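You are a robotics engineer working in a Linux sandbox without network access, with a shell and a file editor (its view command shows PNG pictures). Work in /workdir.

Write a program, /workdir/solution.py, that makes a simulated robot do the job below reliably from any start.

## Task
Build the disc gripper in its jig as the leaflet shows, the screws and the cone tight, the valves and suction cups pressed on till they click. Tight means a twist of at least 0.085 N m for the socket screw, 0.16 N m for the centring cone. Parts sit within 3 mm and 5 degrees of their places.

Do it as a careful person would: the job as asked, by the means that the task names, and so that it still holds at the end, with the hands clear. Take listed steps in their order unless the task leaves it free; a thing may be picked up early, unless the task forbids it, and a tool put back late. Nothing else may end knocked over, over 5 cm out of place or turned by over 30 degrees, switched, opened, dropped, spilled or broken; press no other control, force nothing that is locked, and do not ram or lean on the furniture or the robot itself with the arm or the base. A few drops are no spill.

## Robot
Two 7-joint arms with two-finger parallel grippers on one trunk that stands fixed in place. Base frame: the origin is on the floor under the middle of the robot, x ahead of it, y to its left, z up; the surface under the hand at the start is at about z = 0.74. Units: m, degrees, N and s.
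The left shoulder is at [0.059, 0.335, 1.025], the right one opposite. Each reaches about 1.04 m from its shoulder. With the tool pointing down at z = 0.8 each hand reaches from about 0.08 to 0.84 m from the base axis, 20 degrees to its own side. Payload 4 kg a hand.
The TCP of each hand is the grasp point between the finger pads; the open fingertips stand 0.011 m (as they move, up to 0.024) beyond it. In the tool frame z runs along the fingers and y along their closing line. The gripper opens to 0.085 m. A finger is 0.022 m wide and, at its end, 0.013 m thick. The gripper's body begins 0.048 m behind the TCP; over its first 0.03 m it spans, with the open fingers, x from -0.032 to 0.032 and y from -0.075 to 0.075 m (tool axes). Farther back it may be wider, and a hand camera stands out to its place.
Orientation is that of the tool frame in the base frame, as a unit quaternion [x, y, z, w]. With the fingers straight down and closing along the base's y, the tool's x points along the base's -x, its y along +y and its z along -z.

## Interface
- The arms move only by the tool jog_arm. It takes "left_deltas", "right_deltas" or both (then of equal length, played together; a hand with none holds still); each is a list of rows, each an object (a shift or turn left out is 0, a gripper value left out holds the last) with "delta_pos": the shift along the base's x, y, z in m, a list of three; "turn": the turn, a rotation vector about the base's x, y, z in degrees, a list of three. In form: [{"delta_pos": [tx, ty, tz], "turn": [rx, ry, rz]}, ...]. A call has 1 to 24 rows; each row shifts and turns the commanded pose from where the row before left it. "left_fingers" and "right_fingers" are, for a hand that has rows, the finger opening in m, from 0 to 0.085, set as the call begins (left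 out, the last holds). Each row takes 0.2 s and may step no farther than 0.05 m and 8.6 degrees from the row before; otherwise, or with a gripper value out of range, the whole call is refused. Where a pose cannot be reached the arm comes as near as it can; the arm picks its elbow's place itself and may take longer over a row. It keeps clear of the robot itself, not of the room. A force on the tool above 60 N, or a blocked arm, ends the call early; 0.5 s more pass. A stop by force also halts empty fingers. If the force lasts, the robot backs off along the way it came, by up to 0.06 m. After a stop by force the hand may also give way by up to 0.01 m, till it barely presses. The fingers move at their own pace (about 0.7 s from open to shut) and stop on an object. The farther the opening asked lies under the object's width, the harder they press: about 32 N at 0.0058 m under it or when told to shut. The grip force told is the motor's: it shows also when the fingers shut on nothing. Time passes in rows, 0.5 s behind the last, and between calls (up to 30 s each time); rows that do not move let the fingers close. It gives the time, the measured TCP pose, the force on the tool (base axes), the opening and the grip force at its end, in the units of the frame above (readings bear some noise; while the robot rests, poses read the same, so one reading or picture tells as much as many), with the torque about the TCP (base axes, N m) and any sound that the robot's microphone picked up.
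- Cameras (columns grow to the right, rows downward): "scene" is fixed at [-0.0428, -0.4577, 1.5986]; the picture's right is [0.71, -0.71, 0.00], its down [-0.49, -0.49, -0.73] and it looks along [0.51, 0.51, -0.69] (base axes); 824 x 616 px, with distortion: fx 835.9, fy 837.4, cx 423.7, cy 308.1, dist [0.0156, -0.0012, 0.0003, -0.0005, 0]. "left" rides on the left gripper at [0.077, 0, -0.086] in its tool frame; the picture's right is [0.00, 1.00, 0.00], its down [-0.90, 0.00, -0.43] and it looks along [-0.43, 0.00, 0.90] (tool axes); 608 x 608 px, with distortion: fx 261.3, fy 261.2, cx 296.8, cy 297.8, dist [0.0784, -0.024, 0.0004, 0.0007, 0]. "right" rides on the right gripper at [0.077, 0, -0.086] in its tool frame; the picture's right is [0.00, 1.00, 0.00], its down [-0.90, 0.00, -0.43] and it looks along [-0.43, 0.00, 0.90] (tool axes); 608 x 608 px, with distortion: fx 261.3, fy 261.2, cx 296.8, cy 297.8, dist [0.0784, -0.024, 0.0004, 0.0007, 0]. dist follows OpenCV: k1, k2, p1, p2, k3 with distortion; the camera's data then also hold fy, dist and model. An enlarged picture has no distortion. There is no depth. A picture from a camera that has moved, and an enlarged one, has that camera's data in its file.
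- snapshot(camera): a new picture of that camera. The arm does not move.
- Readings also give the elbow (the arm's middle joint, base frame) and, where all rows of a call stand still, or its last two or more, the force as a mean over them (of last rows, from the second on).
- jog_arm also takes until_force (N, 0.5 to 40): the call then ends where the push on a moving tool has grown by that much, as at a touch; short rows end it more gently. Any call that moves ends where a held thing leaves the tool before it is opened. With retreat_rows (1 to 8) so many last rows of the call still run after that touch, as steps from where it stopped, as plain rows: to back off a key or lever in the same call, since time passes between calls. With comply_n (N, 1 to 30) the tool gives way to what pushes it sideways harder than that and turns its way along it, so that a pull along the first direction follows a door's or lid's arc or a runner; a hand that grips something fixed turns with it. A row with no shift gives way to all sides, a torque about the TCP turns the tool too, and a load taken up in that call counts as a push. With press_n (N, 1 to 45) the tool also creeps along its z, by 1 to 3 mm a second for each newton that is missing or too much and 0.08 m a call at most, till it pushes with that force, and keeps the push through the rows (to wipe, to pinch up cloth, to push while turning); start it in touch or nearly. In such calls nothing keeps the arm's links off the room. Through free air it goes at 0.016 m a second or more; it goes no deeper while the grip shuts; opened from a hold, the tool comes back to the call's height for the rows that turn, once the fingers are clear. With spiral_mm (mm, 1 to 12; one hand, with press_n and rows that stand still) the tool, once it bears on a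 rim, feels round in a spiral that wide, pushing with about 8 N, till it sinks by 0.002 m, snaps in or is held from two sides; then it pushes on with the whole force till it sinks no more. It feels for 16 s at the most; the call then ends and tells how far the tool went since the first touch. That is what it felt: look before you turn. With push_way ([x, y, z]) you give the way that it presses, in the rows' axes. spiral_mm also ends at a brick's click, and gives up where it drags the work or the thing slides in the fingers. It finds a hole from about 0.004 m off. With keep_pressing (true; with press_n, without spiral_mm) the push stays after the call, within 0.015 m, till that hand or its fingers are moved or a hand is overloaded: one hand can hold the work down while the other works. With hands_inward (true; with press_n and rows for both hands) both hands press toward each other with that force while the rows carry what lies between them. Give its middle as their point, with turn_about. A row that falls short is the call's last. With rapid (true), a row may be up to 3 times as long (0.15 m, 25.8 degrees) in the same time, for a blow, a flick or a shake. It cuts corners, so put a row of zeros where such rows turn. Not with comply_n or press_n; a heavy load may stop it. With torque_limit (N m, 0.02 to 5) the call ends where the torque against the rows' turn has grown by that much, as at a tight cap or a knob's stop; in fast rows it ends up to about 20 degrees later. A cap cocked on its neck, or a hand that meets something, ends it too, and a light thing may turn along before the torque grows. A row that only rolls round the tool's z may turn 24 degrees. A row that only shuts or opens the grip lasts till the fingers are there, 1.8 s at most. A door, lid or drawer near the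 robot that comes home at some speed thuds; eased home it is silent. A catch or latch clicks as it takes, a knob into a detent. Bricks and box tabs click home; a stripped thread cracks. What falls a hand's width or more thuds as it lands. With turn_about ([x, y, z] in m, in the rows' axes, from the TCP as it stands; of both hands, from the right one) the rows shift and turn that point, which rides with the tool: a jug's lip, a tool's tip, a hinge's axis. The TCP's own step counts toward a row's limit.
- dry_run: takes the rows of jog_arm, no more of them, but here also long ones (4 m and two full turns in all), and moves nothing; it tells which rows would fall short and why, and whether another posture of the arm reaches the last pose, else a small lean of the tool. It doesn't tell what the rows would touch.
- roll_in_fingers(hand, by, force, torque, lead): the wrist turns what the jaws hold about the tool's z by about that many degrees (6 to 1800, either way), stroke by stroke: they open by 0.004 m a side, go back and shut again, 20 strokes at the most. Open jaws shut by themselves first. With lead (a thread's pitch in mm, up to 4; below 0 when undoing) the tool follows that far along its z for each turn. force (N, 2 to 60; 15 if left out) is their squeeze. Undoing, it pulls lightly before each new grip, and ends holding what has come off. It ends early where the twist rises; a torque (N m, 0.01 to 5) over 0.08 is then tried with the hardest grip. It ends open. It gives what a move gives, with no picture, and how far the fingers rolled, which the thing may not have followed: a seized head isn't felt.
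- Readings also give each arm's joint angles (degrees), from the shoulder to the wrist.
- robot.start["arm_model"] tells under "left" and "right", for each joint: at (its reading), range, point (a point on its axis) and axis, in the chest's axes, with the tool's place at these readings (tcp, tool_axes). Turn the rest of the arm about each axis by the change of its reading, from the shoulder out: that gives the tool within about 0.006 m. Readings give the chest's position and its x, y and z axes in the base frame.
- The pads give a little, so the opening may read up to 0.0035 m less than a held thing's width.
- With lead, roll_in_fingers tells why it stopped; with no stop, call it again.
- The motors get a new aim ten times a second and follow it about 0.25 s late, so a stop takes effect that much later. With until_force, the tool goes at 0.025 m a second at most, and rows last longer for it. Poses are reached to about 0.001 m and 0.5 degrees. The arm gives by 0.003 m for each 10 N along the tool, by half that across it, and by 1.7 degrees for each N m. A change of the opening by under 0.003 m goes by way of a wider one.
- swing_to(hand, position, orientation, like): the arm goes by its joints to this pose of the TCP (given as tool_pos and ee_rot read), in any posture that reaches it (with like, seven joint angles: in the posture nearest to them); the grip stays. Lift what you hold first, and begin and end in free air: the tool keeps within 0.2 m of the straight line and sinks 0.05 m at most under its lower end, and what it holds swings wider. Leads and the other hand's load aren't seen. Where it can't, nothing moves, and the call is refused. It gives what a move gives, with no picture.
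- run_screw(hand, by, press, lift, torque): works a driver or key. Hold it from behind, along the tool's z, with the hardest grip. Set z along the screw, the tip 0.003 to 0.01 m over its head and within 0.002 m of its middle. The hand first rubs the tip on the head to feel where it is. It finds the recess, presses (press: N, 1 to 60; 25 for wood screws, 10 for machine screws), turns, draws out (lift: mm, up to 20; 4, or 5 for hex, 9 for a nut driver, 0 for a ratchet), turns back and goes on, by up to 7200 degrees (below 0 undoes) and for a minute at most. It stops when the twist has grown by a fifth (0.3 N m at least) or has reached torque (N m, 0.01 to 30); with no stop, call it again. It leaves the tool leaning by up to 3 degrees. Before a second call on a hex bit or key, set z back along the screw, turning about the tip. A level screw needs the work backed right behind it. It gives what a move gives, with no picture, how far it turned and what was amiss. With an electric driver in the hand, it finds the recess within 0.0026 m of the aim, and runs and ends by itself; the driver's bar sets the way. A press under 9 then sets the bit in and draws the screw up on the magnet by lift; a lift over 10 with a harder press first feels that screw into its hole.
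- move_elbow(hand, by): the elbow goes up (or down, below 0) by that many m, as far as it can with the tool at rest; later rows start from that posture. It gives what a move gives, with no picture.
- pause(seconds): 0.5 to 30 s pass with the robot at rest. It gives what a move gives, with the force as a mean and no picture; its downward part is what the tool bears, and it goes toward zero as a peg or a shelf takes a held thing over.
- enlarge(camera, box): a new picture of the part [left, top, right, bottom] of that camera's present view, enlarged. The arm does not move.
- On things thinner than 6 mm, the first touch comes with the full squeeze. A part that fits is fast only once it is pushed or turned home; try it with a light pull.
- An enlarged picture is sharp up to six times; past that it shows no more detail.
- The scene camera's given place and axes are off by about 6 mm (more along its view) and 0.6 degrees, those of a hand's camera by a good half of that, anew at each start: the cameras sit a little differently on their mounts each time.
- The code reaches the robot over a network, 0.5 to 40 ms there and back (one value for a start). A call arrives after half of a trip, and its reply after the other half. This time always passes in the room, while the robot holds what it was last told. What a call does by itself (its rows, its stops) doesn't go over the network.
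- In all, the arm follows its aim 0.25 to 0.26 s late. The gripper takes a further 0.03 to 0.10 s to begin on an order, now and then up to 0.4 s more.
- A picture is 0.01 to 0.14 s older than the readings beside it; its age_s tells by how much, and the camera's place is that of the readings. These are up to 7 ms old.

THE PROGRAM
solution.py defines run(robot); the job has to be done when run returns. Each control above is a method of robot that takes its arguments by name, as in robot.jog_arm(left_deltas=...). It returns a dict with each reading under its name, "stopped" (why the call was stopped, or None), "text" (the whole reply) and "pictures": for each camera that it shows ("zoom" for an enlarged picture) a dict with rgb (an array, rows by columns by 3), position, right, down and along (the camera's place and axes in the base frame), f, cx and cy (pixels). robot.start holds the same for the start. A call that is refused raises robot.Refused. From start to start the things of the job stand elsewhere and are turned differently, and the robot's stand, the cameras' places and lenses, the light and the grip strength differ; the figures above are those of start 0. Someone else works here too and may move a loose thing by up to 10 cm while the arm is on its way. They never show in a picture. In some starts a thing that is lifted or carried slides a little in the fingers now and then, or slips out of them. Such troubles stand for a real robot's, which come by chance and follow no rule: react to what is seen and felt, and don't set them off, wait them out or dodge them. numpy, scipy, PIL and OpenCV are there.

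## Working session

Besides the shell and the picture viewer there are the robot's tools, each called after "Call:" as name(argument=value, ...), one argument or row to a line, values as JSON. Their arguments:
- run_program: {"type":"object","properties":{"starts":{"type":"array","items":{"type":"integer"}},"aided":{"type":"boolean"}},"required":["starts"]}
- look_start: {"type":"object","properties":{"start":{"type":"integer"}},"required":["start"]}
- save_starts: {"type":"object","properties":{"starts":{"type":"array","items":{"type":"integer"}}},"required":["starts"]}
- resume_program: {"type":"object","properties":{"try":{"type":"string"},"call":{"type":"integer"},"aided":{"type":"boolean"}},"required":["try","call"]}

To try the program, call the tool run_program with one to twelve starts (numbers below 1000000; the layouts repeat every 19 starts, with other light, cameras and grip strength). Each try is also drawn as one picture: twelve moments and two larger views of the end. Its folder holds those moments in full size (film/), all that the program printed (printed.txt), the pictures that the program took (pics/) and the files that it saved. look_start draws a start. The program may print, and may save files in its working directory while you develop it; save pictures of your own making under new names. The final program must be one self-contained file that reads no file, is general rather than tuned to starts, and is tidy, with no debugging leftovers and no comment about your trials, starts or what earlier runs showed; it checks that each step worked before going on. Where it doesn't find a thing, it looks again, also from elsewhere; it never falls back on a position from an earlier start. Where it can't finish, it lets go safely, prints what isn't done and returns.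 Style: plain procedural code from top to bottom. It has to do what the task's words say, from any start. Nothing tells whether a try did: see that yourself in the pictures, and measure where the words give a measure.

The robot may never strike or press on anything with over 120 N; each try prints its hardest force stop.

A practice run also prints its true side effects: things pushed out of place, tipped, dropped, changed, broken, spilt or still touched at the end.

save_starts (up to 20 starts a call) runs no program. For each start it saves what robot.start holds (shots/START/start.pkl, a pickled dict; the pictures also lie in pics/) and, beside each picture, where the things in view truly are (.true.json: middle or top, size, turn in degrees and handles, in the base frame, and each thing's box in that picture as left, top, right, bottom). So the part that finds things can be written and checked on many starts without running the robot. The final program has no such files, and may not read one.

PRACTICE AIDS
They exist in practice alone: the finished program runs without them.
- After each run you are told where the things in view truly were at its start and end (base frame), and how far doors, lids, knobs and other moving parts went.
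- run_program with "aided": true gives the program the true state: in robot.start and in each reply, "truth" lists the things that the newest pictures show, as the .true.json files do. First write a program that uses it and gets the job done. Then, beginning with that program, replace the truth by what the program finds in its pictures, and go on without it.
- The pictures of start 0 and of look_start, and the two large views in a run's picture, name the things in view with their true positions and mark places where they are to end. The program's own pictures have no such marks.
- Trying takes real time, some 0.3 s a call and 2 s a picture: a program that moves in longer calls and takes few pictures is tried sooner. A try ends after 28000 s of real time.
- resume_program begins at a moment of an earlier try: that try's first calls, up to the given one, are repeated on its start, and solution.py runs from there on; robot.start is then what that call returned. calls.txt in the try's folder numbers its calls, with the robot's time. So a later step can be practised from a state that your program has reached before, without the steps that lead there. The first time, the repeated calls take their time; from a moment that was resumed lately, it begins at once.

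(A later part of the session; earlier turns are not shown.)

View /tmp/m0.png

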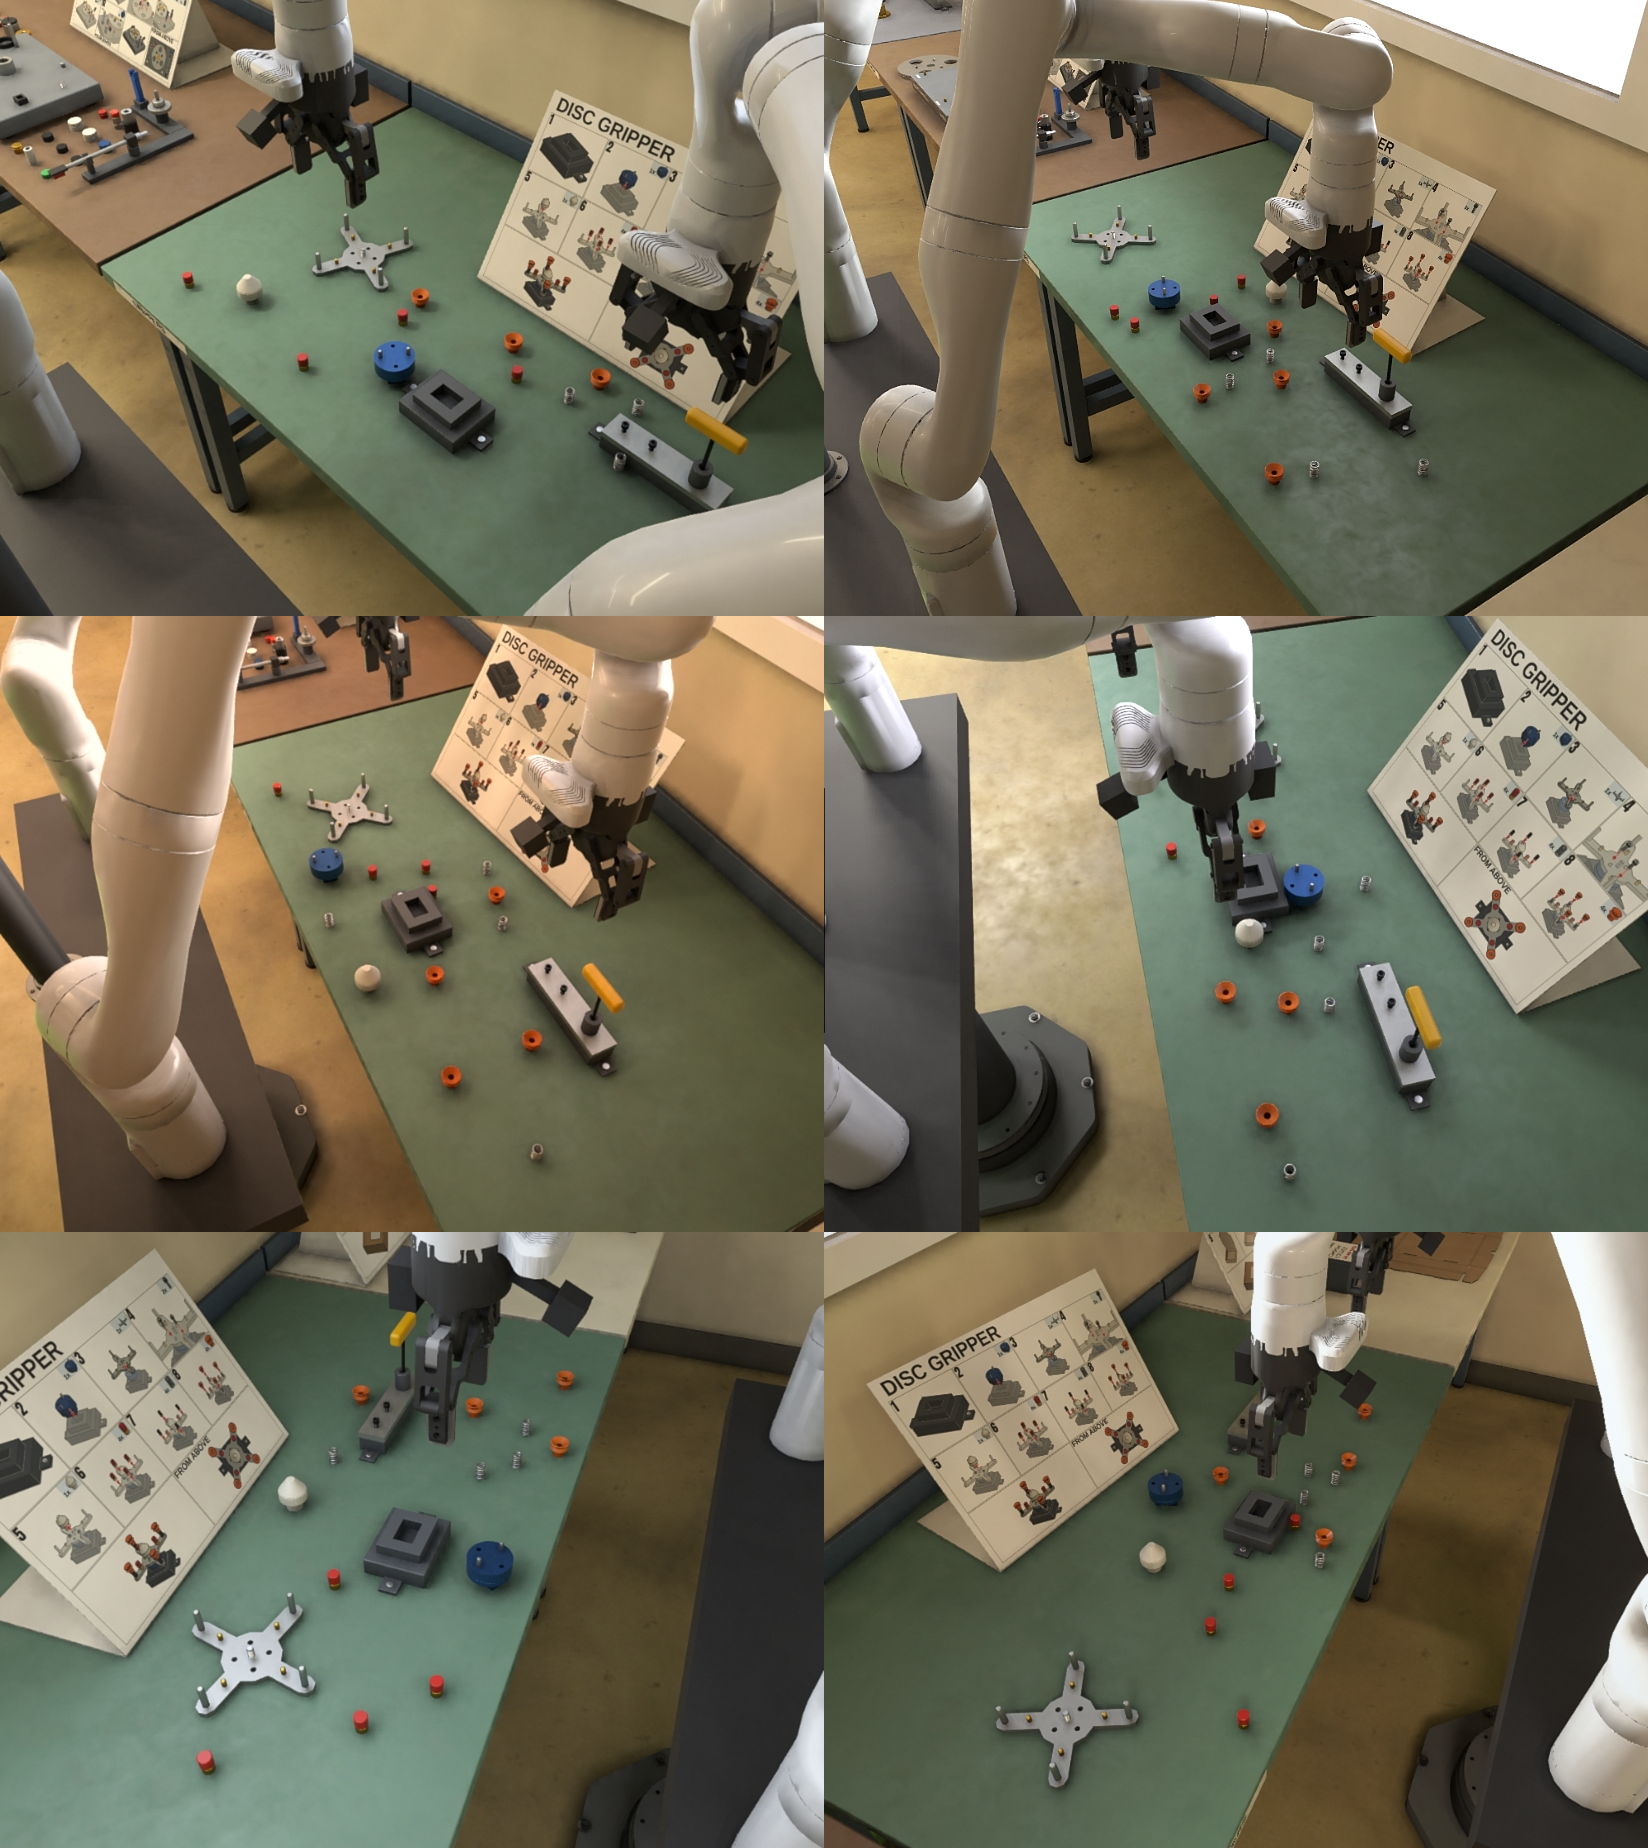

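View /tmp/m1.png

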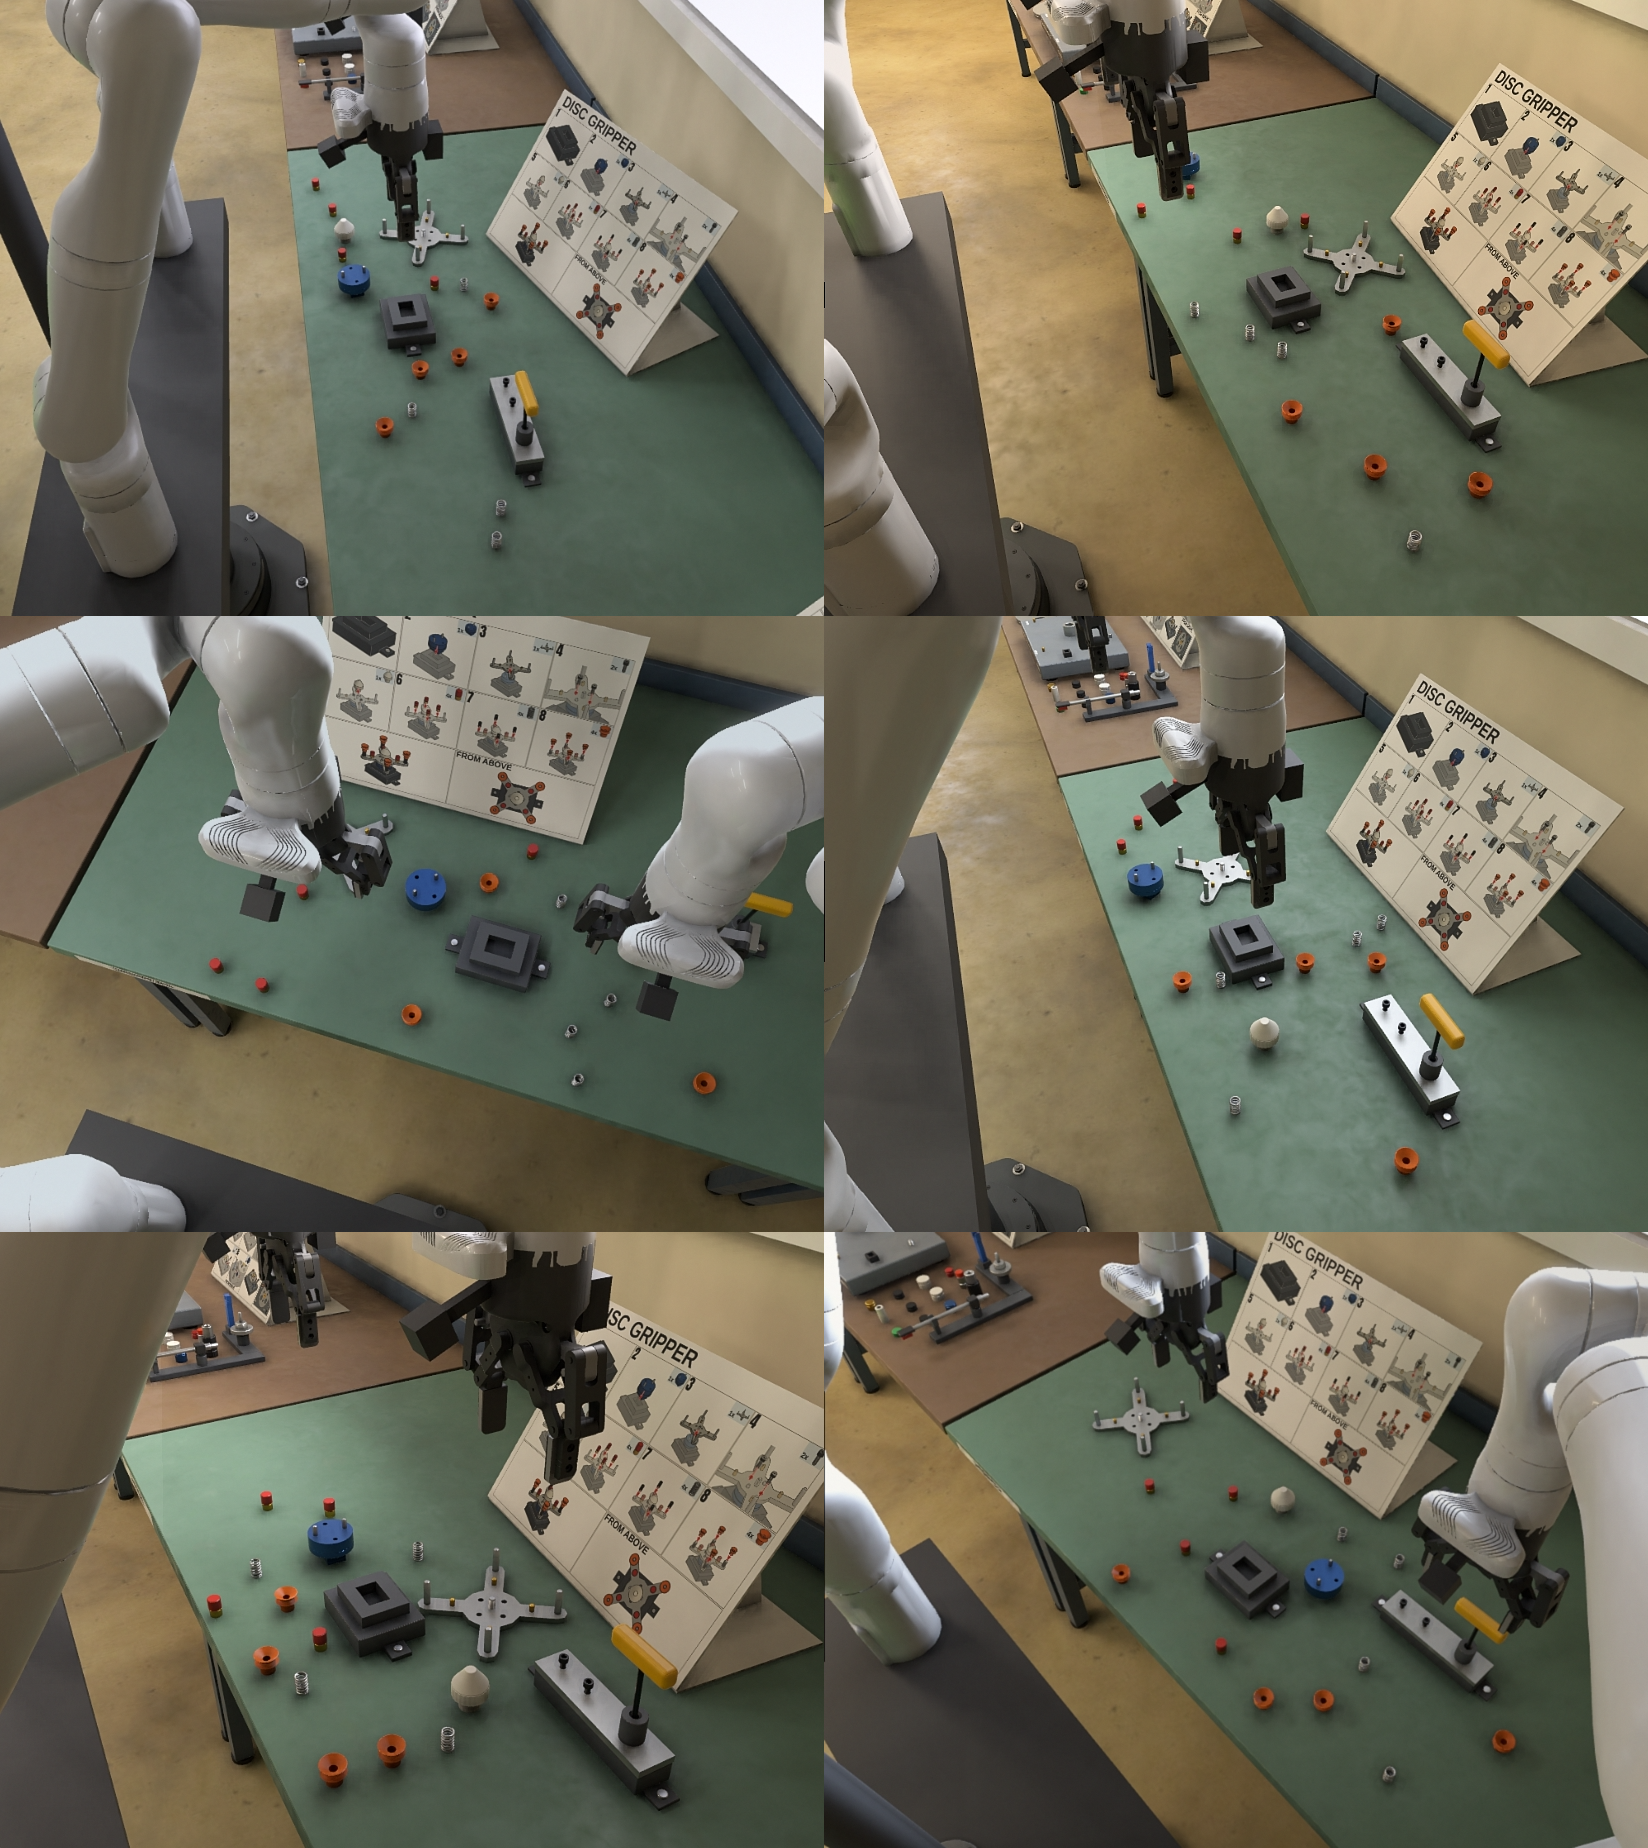

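```bash
cd /workdir; cat > /tmp/t.py <<'E'
import json,pickle,numpy as np
for i in range(19):
    s=pickle.load(open(f'shots/{i}/start.pkl','rb'))
    th={}
    for c in ['scene','left','right']:
        for t in json.load(open(f'shots/{i}/pics/000_{c}.true.json'))['things']:
            th[(t['name'],tuple(t['centre']))]=t
    print(i,s['left_tool_pos'],s['right_tool_pos'],np.round(s['pictures']['scene']['position'],2),s['pictures']['scene']['f'],s['pictures']['left']['f'],s['pictures']['left']['rgb'].shape,s['chest position'])
    d={}
    for (n,c),t in th.items(): d.setdefault(n,[]).append((c[0],c[1],int(t['yaw'])) if n in('wrist block','cross plate','socket screw') else c[:2])
    print('   ',' | '.join(f"{n.split()[-1]} {v}".replace('0.','.') for n,v in d.items()), {t['foot_top_z'][0] for t in th.values()})
print(s.keys())
E
python3 /tmp/t.py
cat > solution.py <<'E'
import numpy as np
from PIL import Image
def run(robot):
    print(robot.start.keys())
    print(robot.start.get('truth'))
    print(robot.start.get('arm_model'))
    for i,b in enumerate([(320,-10,660,230),(330,0,500,130),(480,0,650,130),(320,50,490,180),(480,70,650,200),(440,120,610,250)]):
        b=[max(0,v) for v in b]
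        r=robot.enlarge(camera='scene',box=b)
        if i==0: print(r['text']); print({k:v for k,v in r['pictures']['zoom'].items() if k!='rgb'},r['pictures']['zoom']['rgb'].shape)
E
```

```text
0 [0.4275, 0.1692, 1.0607] [0.4797, -0.2543, 1.0437] [-0.04 -0.46  1.6 ] 835.9 261.3 (608, 608, 3) [0.0008, -0.0003, 1.0246]
    block [(.47, .121, -127)] | plate [(.603, .336, -65)] | spring [(.561, -.187), (.35, -.256), (.601, -.078), (.649, -.153)] | screw [(.588, -.17, -90), (.588, -.21, -90)] | cone [(.42, .384)] | valve [(.547, .186), (.389, .22), (.372, .478), (.58, -.004)] | cup [(.593, .197), (.651, -.09), (.62, .037)] {0.74, 0.764}
1 [0.5234, 0.1503, 1.0379] [0.5292, -0.3705, 1.0118] [-0.01 -0.99  1.61] 835.9 261.3 (608, 608, 3) [-0.0003, -0.0012, 1.025]
    block [(.541, .095, -26)] | plate [(.559, .342, -81)] | spring [(.652, -.447), (.523, -.369), (.611, -.133), (.523, -.15)] | screw [(.688, -.22, -90), (.688, -.26, -90)] | cone [(.715, .002)] | valve [(.463, .057), (.45, .11), (.611, .043), (.686, .07)] | cup [(.591, -.192), (.471, -.153), (.656, -.079)] {0.74, 0.764}
2 [0.5297, 0.1158, 1.023] [0.5593, -0.3674, 1.0134] [ 0.19 -0.75  1.54] 654.3 261.3 (608, 608, 3) [-0.0001, -0.0001, 1.0256]
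    block [(.379, .034, 84)] | plate [(.471, .168, 1)] | spring [(.342, -.072), (.626, -.078), (.587, -.197), (.44, -.533)] | screw [(.588, -.32, -90), (.588, -.36, -90)] | cone [(.351, -.211)] | valve [(.532, -.033), (.368, .279), (.516, -.09), (.445, -.005)] | cup [(.444, -.244), (.39, -.401), (.607, -.143)] {0.74, 0.764}
3 [0.4486, 0.0998, 1.0386] [0.4933, -0.2277, 1.0191] [ 0.42 -0.67  1.56] 713.6 261.3 (608, 608, 3) [0.0002, -0.0003, 1.0251]
    block [(.636, -.101, 17)] | plate [(.612, .221, 91)] | spring [(.727, -.108), (.634, -.19), (.62, -.282), (.517, -.47)] | screw [(.688, -.27, -90), (.688, -.31, -90)] | cone [(.545, -.16)] | valve [(.505, .233), (.613, .121), (.461, .174), (.469, .012)] | cup [(.509, -.404), (.496, -.237), (.6, .024)] {0.74, 0.764}
4 [0.4218, 0.1825, 1.0702] [0.4408, -0.134, 1.0904] [0.26 0.72 1.46] 793.8 261.3 (608, 608, 3) [-0.0014, -0.0001, 1.0252]
    block [(.411, .077, -28)] | plate [(.623, .282, -56)] | spring [(.681, -.063), (.476, -.101), (.442, -.216), (.435, -.14)] | screw [(.638, -.12, -90), (.638, -.16, -90)] | cone [(.693, .039)] | valve [(.474, .321), (.6, .414), (.416, .254), (.582, .152)] | cup [(.701, -.209), (.527, -.235), (.385, -.186)] {0.74, 0.764}
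5 [0.4946, 0.2282, 0.9928] [0.5177, -0.1638, 0.9994] [0.25 0.83 1.48] 679.3 261.3 (608, 608, 3) [0.0007, -0.0002, 1.0255]
    block [(.73, .129, -156)] | plate [(.638, .529, 73)] | spring [(.455, .158), (.527, .037), (.498, -.03), (.546, -.03)] | screw [(.688, -.07, -90), (.688, -.11, -90)] | cone [(.674, .265)] | valve [(.544, .336), (.444, .443), (.556, .254), (.518, .1)] | cup [(.673, .048), (.464, .115), (.514, -.232)] {0.74, 0.764}
6 [0.4846, 0.2482, 1.0759] [0.4455, -0.1132, 1.0695] [ 0.32 -0.99  1.7 ] 835.9 261.3 (608, 608, 3) [0.0002, 0.001, 1.0243]
    block [(.392, .127, -81)] | plate [(.536, .253, 117)] | spring [(.581, .095), (.444, -.174), (.516, -.413), (.534, -.366)] | screw [(.588, -.17, -90), (.588, -.21, -90)] | cone [(.39, .276)] | valve [(.375, .362), (.379, .217), (.35, .458), (.531, .107)] | cup [(.536, -.08), (.47, -.097), (.617, .041)] {0.74, 0.764}
7 [0.437, 0.1436, 1.0567] [0.4101, -0.2063, 1.0828] [ 0.26 -0.8   1.41] 686.6 261.3 (608, 608, 3) [0.0, 0.0001, 1.0257]
    block [(.606, .345, -121)] | plate [(.765, -.036, 1)] | spring [(.569, -.184), (.577, -.503), (.485, -.055), (.542, -.134)] | screw [(.738, -.27, -90), (.738, -.31, -90)] | cone [(.691, .101)] | valve [(.487, .237), (.74, .094), (.615, .098), (.588, .264)] | cup [(.532, -.293), (.735, -.2), (.585, -.407)] {0.74, 0.764}
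8 [0.4135, 0.2019, 1.0932] [0.4446, -0.1172, 1.0466] [0.13 0.01 1.74] 780.1 261.3 (608, 608, 3) [-0.0002, -0.0001, 1.025]
    block [(.573, .141, -123)] | plate [(.616, .287, -5)] | spring [(.621, -.044), (.499, -.14), (.442, -.1), (.382, -.122)] | screw [(.638, -.17, -90), (.638, -.21, -90)] | cone [(.62, -.093)] | valve [(.38, .309), (.524, .307), (.387, .379), (.684, .014)] | cup [(.399, .106), (.426, -.276), (.616, .06)] {0.74, 0.764}
9 [0.4634, 0.2837, 1.0849] [0.5146, -0.1757, 1.0218] [ 0.31 -0.7   1.47] 696.7 261.3 (608, 608, 3) [0.0002, 0.0008, 1.0241]
    block [(.47, .16, -58)] | plate [(.6, .16, -175)] | spring [(.513, -.075), (.779, -.054), (.461, -.269), (.728, -.072)] | screw [(.688, -.22, -90), (.688, -.26, -90)] | cone [(.531, -.192)] | valve [(.459, .28), (.606, .436), (.504, .339), (.648, .301)] | cup [(.635, -.091), (.729, -.127), (.462, -.06)] {0.74, 0.764}
10 [0.4834, 0.2485, 1.0119] [0.5082, -0.1926, 1.0498] [ 0.19 -0.66  1.33] 835.9 261.3 (608, 608, 3) [0.001, 0.0004, 1.0248]
    block [(.476, .162, -93)] | plate [(.592, -.03, 10)] | spring [(.379, .167), (.569, .106), (.45, -.183), (.357, -.048)] | screw [(.588, -.17, -90), (.588, -.21, -90)] | cone [(.497, -.145)] | valve [(.442, .311), (.398, .005), (.511, .254), (.315, .116)] | cup [(.341, -.169), (.39, .089), (.397, -.174)] {0.74, 0.764}
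11 [0.4976, 0.2192, 1.0241] [0.4938, -0.2278, 1.0318] [ 0.07 -0.37  1.63] 718.4 261.3 (608, 608, 3) [0.0005, -0.0002, 1.025]
    block [(.543, -.012, 108)] | plate [(.559, .445, 102)] | spring [(.403, -.259), (.492, -.139), (.658, -.06), (.632, .033)] | screw [(.588, -.12, -90), (.588, -.16, -90)] | cone [(.606, .138)] | valve [(.473, .308), (.437, .175), (.367, .012), (.563, .206)] | cup [(.337, .2), (.356, -.085), (.412, -.139)] {0.74, 0.764}
12 [0.54, 0.319, 1.0062] [0.4277, -0.1712, 1.0635] [ 0.48 -0.72  1.44] 609.0 261.3 (608, 608, 3) [0.0003, -0.0007, 1.0252]
    block [(.581, .167, -4)] | plate [(.71, .418, 88)] | spring [(.557, -.293), (.523, -.042), (.432, -.25), (.553, -.395)] | screw [(.688, -.17, -90), (.688, -.21, -90)] | cone [(.518, .399)] | valve [(.687, .285), (.691, .039), (.495, .188), (.634, .061)] | cup [(.678, .103), (.46, -.08), (.487, .093)] {0.74, 0.764}
13 [0.502, 0.2098, 1.0414] [0.4977, -0.2194, 1.0111] [0.29 0.77 1.38] 805.6 261.3 (608, 608, 3) [-0.0009, 0.0003, 1.0254]
    block [(.647, .063, -29)] | plate [(.705, .329, 142)] | spring [(.56, -.285), (.669, -.027), (.491, .089), (.624, -.383)] | screw [(.688, -.17, -90), (.688, -.21, -90)] | cone [(.496, -.099)] | valve [(.416, .206), (.528, .118), (.53, .267), (.457, .008)] | cup [(.628, -.102), (.712, -.091), (.505, -.168)] {0.74, 0.764}
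14 [0.5259, 0.1363, 1.0154] [0.4631, -0.2823, 1.0886] [ 0.38 -0.79  1.45] 671.5 261.3 (608, 608, 3) [0.0001, -0.0001, 1.0242]
    block [(.373, .036, -178)] | plate [(.561, .185, -15)] | spring [(.414, -.478), (.536, -.075), (.418, -.388), (.474, -.444)] | screw [(.588, -.27, -90), (.588, -.31, -90)] | cone [(.39, .226)] | valve [(.448, .061), (.448, .226), (.534, -.162), (.545, -.03)] | cup [(.621, -.106), (.601, .059), (.501, -.003)] {0.74, 0.764}
15 [0.527, 0.1353, 1.0309] [0.4956, -0.3467, 0.9995] [ 0.25 -0.13  1.82] 770.9 261.3 (608, 608, 3) [0.0009, -0.0003, 1.0241]
    block [(.465, -.112, -146)] | plate [(.51, .237, 58)] | spring [(.444, -.298), (.705, -.211), (.417, -.213), (.541, -.462)] | screw [(.638, -.22, -90), (.638, -.26, -90)] | cone [(.696, .048)] | valve [(.411, .106), (.365, .272), (.399, .389), (.44, -.033)] | cup [(.556, -.234), (.587, -.163), (.56, -.417)] {0.74, 0.764}
16 [0.5366, 0.3248, 1.002] [0.5202, -0.1528, 1.0169] [0.38 0.96 1.38] 734.4 261.3 (608, 608, 3) [0.0004, -0.0, 1.0243]
    block [(.629, .179, -174)] | plate [(.78, .321, -85)] | spring [(.657, .123), (.717, -.071), (.786, -.041), (.593, -.26)] | screw [(.738, -.17, -90), (.738, -.21, -90)] | cone [(.642, .282)] | valve [(.52, .522), (.65, .44), (.717, .062), (.604, .401)] | cup [(.729, .186), (.667, .078), (.602, -.111)] {0.74, 0.764}
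17 [0.5047, 0.2017, 1.0439] [0.4146, -0.1993, 1.0883] [ 0.41 -0.67  1.51] 674.7 261.3 (608, 608, 3) [0.0001, -0.0002, 1.0239]
    block [(.392, .156, -16)] | plate [(.536, .246, -173)] | spring [(.402, .063), (.469, -.281), (.471, -.125), (.585, -.116)] | screw [(.638, -.17, -90), (.638, -.21, -90)] | cone [(.481, .432)] | valve [(.636, .39), (.563, .096), (.612, .0), (.642, .151)] | cup [(.5, .122), (.418, -.257), (.467, -.08)] {0.74, 0.764}
18 [0.4907, 0.3177, 0.9949] [0.4373, -0.1422, 1.0789] [-0.21 -0.32  1.48] 835.9 261.3 (608, 608, 3) [0.0001, 0.0004, 1.0244]
    block [(.428, -.073, -49)] | plate [(.524, .525, -129)] | spring [(.405, -.276), (.417, .118), (.558, -.295), (.532, -.115)] | screw [(.638, -.12, -90), (.638, -.16, -90)] | cone [(.488, .278)] | valve [(.58, .351), (.432, .237), (.592, .28), (.657, .161)] | cup [(.608, -.04), (.433, -.235), (.513, -.189)] {0.74, 0.764}
dict_keys(['stopped', 'text', 't', 'left_tool_pos', 'left_ee_rot', 'left_force', 'left_wrist_torque', 'left_opening', 'left_grasp_force', 'left_joint angles', 'left_elbow', 'right_tool_pos', 'right_ee_rot', 'right_force', 'right_wrist_torque', 'right_opening', 'right_grasp_force', 'right_joint angles', 'right_elbow', 'chest position', 'chest axes', 'pictures'])
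```

Call:
run_program(
  starts=[8],
  aided=true,
)

```text
start 8: the program ran to its end; ended at 0 s after 6 calls; force stops 0; side effects: none; picture: runs/002_start8/film.png
truly, at the start (base frame, m): wrist block middle [0.573, 0.141, 0.765], turned -123.0 degrees; cross plate middle [0.616, 0.287, 0.759], turned -5.0 degrees; coil spring middle [0.621, -0.044, 0.751], turned 31.0 degrees; coil spring middle [0.499, -0.14, 0.751], turned 61.0 degrees; coil spring middle [0.442, -0.1, 0.751], turned -104.0 degrees; coil spring middle [0.382, -0.122, 0.751], turned 56.0 degrees; socket screw middle [0.638, -0.17, 0.775], turned -90.0 degrees; socket screw middle [0.638, -0.21, 0.775], turned -90.0 degrees; centring cone middle [0.62, -0.093, 0.764], turned 106.0 degrees; red air valve middle [0.38, 0.309, 0.752], turned 74.0 degrees; red air valve middle [0.524, 0.307, 0.752], turned -90.0 degrees; red air valve middle [0.387, 0.379, 0.752], turned 84.0 degrees; red air valve middle [0.684, 0.014, 0.752], turned 54.0 degrees; suction cup middle [0.399, 0.106, 0.751], turned -151.0 degrees; suction cup middle [0.426, -0.276, 0.751], turned 124.0 degrees; suction cup middle [0.616, 0.06, 0.751], turned -141.0 degrees
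truly, at the end (base frame, m): wrist block middle [0.573, 0.141, 0.765], turned -123.0 degrees; cross plate middle [0.616, 0.287, 0.759], turned -5.0 degrees; coil spring middle [0.621, -0.044, 0.751], turned 31.0 degrees; coil spring middle [0.499, -0.14, 0.751], turned 61.0 degrees; coil spring middle [0.442, -0.1, 0.751], turned -104.0 degrees; coil spring middle [0.382, -0.122, 0.751], turned 56.0 degrees; socket screw middle [0.638, -0.17, 0.775], turned -90.0 degrees; socket screw middle [0.638, -0.21, 0.775], turned -90.0 degrees; centring cone middle [0.62, -0.093, 0.764], turned 106.0 degrees; red air valve middle [0.38, 0.309, 0.752], turned 74.0 degrees; red air valve middle [0.524, 0.307, 0.752], turned -90.0 degrees; red air valve middle [0.387, 0.379, 0.752], turned 84.0 degrees; red air valve middle [0.684, 0.014, 0.752], turned 54.0 degrees; suction cup middle [0.399, 0.106, 0.751], turned -151.0 degrees; suction cup middle [0.426, -0.276, 0.751], turned 124.0 degrees; suction cup middle [0.616, 0.06, 0.751], turned -141.0 degrees
 {'name': 'red air valve', 'centre': [0.387, 0.379, 0.752], 'size': [0.015, 0.015, 0.024], 'yaw': 84.0, 'tilt': 0, 'foot_top_z': [0.74, 0.764]}, {'name': 'red air valve', 'centre': [0.684, 0.014, 0.752], 'size': [0.015, 0.015, 0.024], 'yaw': 54.0, 'tilt': 0, 'foot_top_z': [0.74, 0.764]}, {'name': 'suction cup', 'centre': [0.399, 0.106, 0.751], 'size': [0.025, 0.025, 0.022], 'yaw': -151.0, 'tilt': 0, 'foot_top_z': [0.74, 0.762]}, {'name': 'suction cup', 'centre': [0.426, -0.276, 0.751], 'size': [0.025, 0.025, 0.022], 'yaw': 124.0, 'tilt': 0, 'foot_top_z': [0.74, 0.762]}, {'name': 'suction cup', 'centre': [0.616, 0.06, 0.751], 'size': [0.025, 0.025, 0.022], 'yaw': -141.0, 'tilt': 0, 'foot_top_z': [0.74, 0.762]}]
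{'left': {'at': [-28.68, 19.01, -66.89, 86.97, 17.6, 85.49, 141.59], 'range': [[-175.0, 175.0], [-126.0, 126.0], [-175.0, 175.0], [2.0, 145.0], [-175.0, 175.0], [-117.0, 117.0], [-175.0, 175.0]], 'point': [[0.06, 0.33, -0.1284], [0.0574, 0.3347, 0.0], [0.1145, 0.3732, 0.1989], [0.1709, 0.4012, 0.3997], [0.3301, 0.2672, 0.3854], [0.4127, 0.2014, 0.3772], [0.4129, 0.2015, 0.2098]], 'axis': [[0.0, 0.0, -1.0], [-0.4799, 0.8773, 0.0], [0.2857, 0.1563, 0.9455], [0.5745, 0.7617, -0.2995], [0.781, -0.6196, -0.0777], [0.6216, 0.7833, 0.002], [0.002, 0.0009, -1.0]], 'slides': [False, False, False, False, False, False, False], 'tcp': [0.4132, 0.2016, 0.0677], 'tool_axes': [[-1.0, 0.0004, -0.002], [0.0004, 1.0, 0.0009], [0.002, 0.0009, -1.0]]}, 'right': {'at': [4.28, 22.23, -36.21, 83.15, 13.17, 78.89, 139.02], 'range': [[-175.0, 175.0], [-126.0, 126.0], [-175.0, 175.0], [2.0, 145.0], [-175.0, 175.0], [-117.0, 117.0], [-175.0, 175.0]], 'point': [[0.06, -0.33, -0.1284], [0.0604, -0.3354, 0.0], [0.1402, -0.3358, 0.1947], [0.2157, -0.325, 0.3909], [0.3663, -0.186, 0.3522], [0.4446, -0.1177, 0.3318], [0.4445, -0.1175, 0.1643]], 'axis': [[0.0, 0.0, 1.0], [-0.0746, 0.9972, 0.0], [-0.3772, -0.0282, -0.9257], [-0.6055, 0.7638, 0.2235], [-0.7408, -0.6435, 0.1926], [-0.6558, 0.7549, -0.0001], [-0.0002, 0.0, 1.0]], 'slides': [False, False, False, False, False, False, False], 'tcp': [0.4446, -0.1175, 0.0223], 'tool_axes': [[-1.0, 0.0, -0.0002], [0.0, 1.0, 0.0], [0.0002, 0.0, -1.0]]}}
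2.43 times; it has an f, cx and cy of its own
{'position': array([0.1278, 0.0056, 1.7398]), 'right': array([ 0.3073, -0.9516,  0.    ]), 'down': array([-0.877 , -0.2832, -0.3881]), 'along': array([ 0.3693,  0.1193, -0.9216]), 'f': 1892.2, 'cx': 251.3, 'cy': 767.4, 'age_s': 0.121} (613, 824, 3)
```

```bash
cd /workdir; ls -R runs | head -40; cat runs/002_start8/calls.txt; cat > solution.py <<'E'
import numpy as np
from PIL import Image
def run(robot):
    robot.jog_arm(left_deltas=[{'delta_pos':[0,0.04,0]}]*6,right_deltas=[{'delta_pos':[0,-0.04,0]}]*6)
    robot.snapshot(camera='scene')
    for i,b in enumerate([(310,0,660,250),(390,0,530,105),(470,10,610,115),(530,10,670,115),(320,40,460,145),(440,60,580,165),(500,70,640,175),(320,100,460,205),(440,125,580,230)]):
        r=robot.enlarge(camera='scene',box=list(b))
E
```

```text
runs:
002_start8

runs/002_start8:
calls.txt
film
film.png
pics
printed.txt
solution.py

runs/002_start8/film:
00_0s.png
01_0s.png
02_0s.png
03_0s.png
04_0s.png
05_0s.png
06_0s.png
07_0s.png
08_0s.png
09_0s.png
10_0s.png
11_0s.png

runs/002_start8/pics:
000_left.json
000_left.png
000_right.json
000_right.png
000_scene.json
000_scene.png
001_zoom.json
001_zoom.png
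002_zoom.json
002_zoom.png
003_zoom.json
003_zoom.png
004_zoom.json
004_zoom.png
1 0.1 s enlarge
2 0.2 s enlarge
3 0.2 s enlarge
4 0.3 s enlarge
5 0.4 s enlarge
6 0.4 s enlarge
```

Call:
run_program(
  starts=[8],
)

```text
start 8: the program ran to its end; ended at 3 s after 11 calls; force stops 0; side effects: none; picture: runs/003_start8/film.png
truly, at the start (base frame, m): wrist block middle [0.573, 0.141, 0.765], turned -123.0 degrees; cross plate middle [0.616, 0.287, 0.759], turned -5.0 degrees; coil spring middle [0.621, -0.044, 0.751], turned 31.0 degrees; coil spring middle [0.499, -0.14, 0.751], turned 61.0 degrees; coil spring middle [0.442, -0.1, 0.751], turned -104.0 degrees; coil spring middle [0.382, -0.122, 0.751], turned 56.0 degrees; socket screw middle [0.638, -0.17, 0.775], turned -90.0 degrees; socket screw middle [0.638, -0.21, 0.775], turned -90.0 degrees; centring cone middle [0.62, -0.093, 0.764], turned 106.0 degrees; red air valve middle [0.38, 0.309, 0.752], turned 74.0 degrees; red air valve middle [0.524, 0.307, 0.752], turned -90.0 degrees; red air valve middle [0.387, 0.379, 0.752], turned 84.0 degrees; red air valve middle [0.684, 0.014, 0.752], turned 54.0 degrees; suction cup middle [0.399, 0.106, 0.751], turned -151.0 degrees; suction cup middle [0.426, -0.276, 0.751], turned 124.0 degrees; suction cup middle [0.616, 0.06, 0.751], turned -141.0 degrees
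truly, at the end (base frame, m): wrist block middle [0.573, 0.141, 0.765], turned -123.0 degrees; cross plate middle [0.616, 0.287, 0.759], turned -5.0 degrees; coil spring middle [0.621, -0.044, 0.751], turned 31.0 degrees; coil spring middle [0.499, -0.14, 0.751], turned 61.0 degrees; coil spring middle [0.442, -0.1, 0.751], turned -104.0 degrees; coil spring middle [0.382, -0.122, 0.751], turned 56.0 degrees; socket screw middle [0.638, -0.17, 0.775], turned -90.0 degrees; socket screw middle [0.638, -0.21, 0.775], turned -90.0 degrees; centring cone middle [0.62, -0.093, 0.764], turned 106.0 degrees; red air valve middle [0.38, 0.309, 0.752], turned 74.0 degrees; red air valve middle [0.524, 0.307, 0.752], turned -90.0 degrees; red air valve middle [0.387, 0.379, 0.752], turned 84.0 degrees; red air valve middle [0.684, 0.014, 0.752], turned 54.0 degrees; suction cup middle [0.399, 0.106, 0.751], turned -151.0 degrees; suction cup middle [0.426, -0.276, 0.751], turned 124.0 degrees; suction cup middle [0.616, 0.06, 0.751], turned -141.0 degrees
```

```bash
cd /workdir; ls runs/003_start8/pics; cat runs/003_start8/calls.txt
```

```text
000_left.json
000_left.png
000_right.json
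000_right.png
000_scene.json
000_scene.png
002_scene.json
002_scene.png
003_zoom.json
003_zoom.png
004_zoom.json
004_zoom.png
005_zoom.json
005_zoom.png
006_zoom.json
006_zoom.png
007_zoom.json
007_zoom.png
008_zoom.json
008_zoom.png
009_zoom.json
009_zoom.png
010_zoom.json
010_zoom.png
011_zoom.json
011_zoom.png
1 2.1 s jog_arm
2 2.1 s snapshot
3 2.1 s enlarge
4 2.2 s enlarge
5 2.2 s enlarge
6 2.3 s enlarge
7 2.4 s enlarge
8 2.4 s enlarge
9 2.5 s enlarge
10 2.5 s enlarge
11 2.6 s enlarge
```

View /workdir/runs/003_start8/film.png

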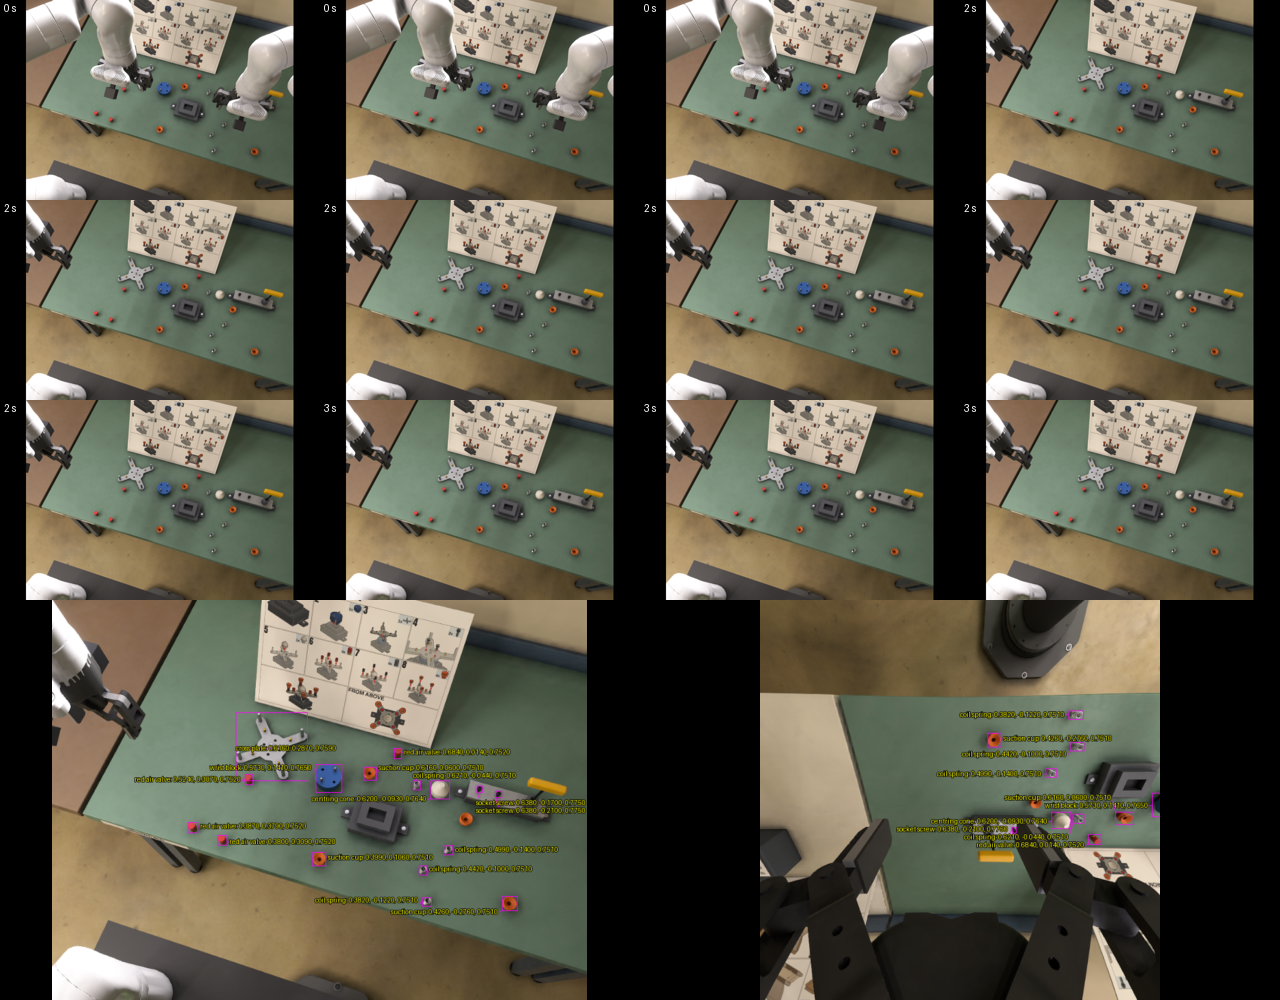

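```bash
cd /workdir; cat > mont.py <<'E'
import sys
from PIL import Image
def mont(out,files,cols,w):
    ims=[Image.open(f).convert('RGB') for f in files]
    ims=[i.resize((w,int(i.height*w/i.width)),Image.LANCZOS) for i in ims]
    h=max(i.height for i in ims)
    rows=(len(ims)+cols-1)//cols
    M=Image.new('RGB',(w*cols,h*rows))
    for k,i in enumerate(ims): M.paste(i,((k%cols)*w,(k//cols)*h))
    M.save(out)
if __name__=='__main__':
    mont(sys.argv[1],sys.argv[4:],int(sys.argv[2]),int(sys.argv[3]))
E
P=runs/003_start8/pics; python3 mont.py /tmp/a.png 2 824 $P/004_zoom.png $P/005_zoom.png $P/006_zoom.png $P/007_zoom.png;  python3 mont.py /tmp/b.png 2 824 $P/008_zoom.png $P/009_zoom.png $P/010_zoom.png $P/011_zoom.png
```

```text
(no output)
```

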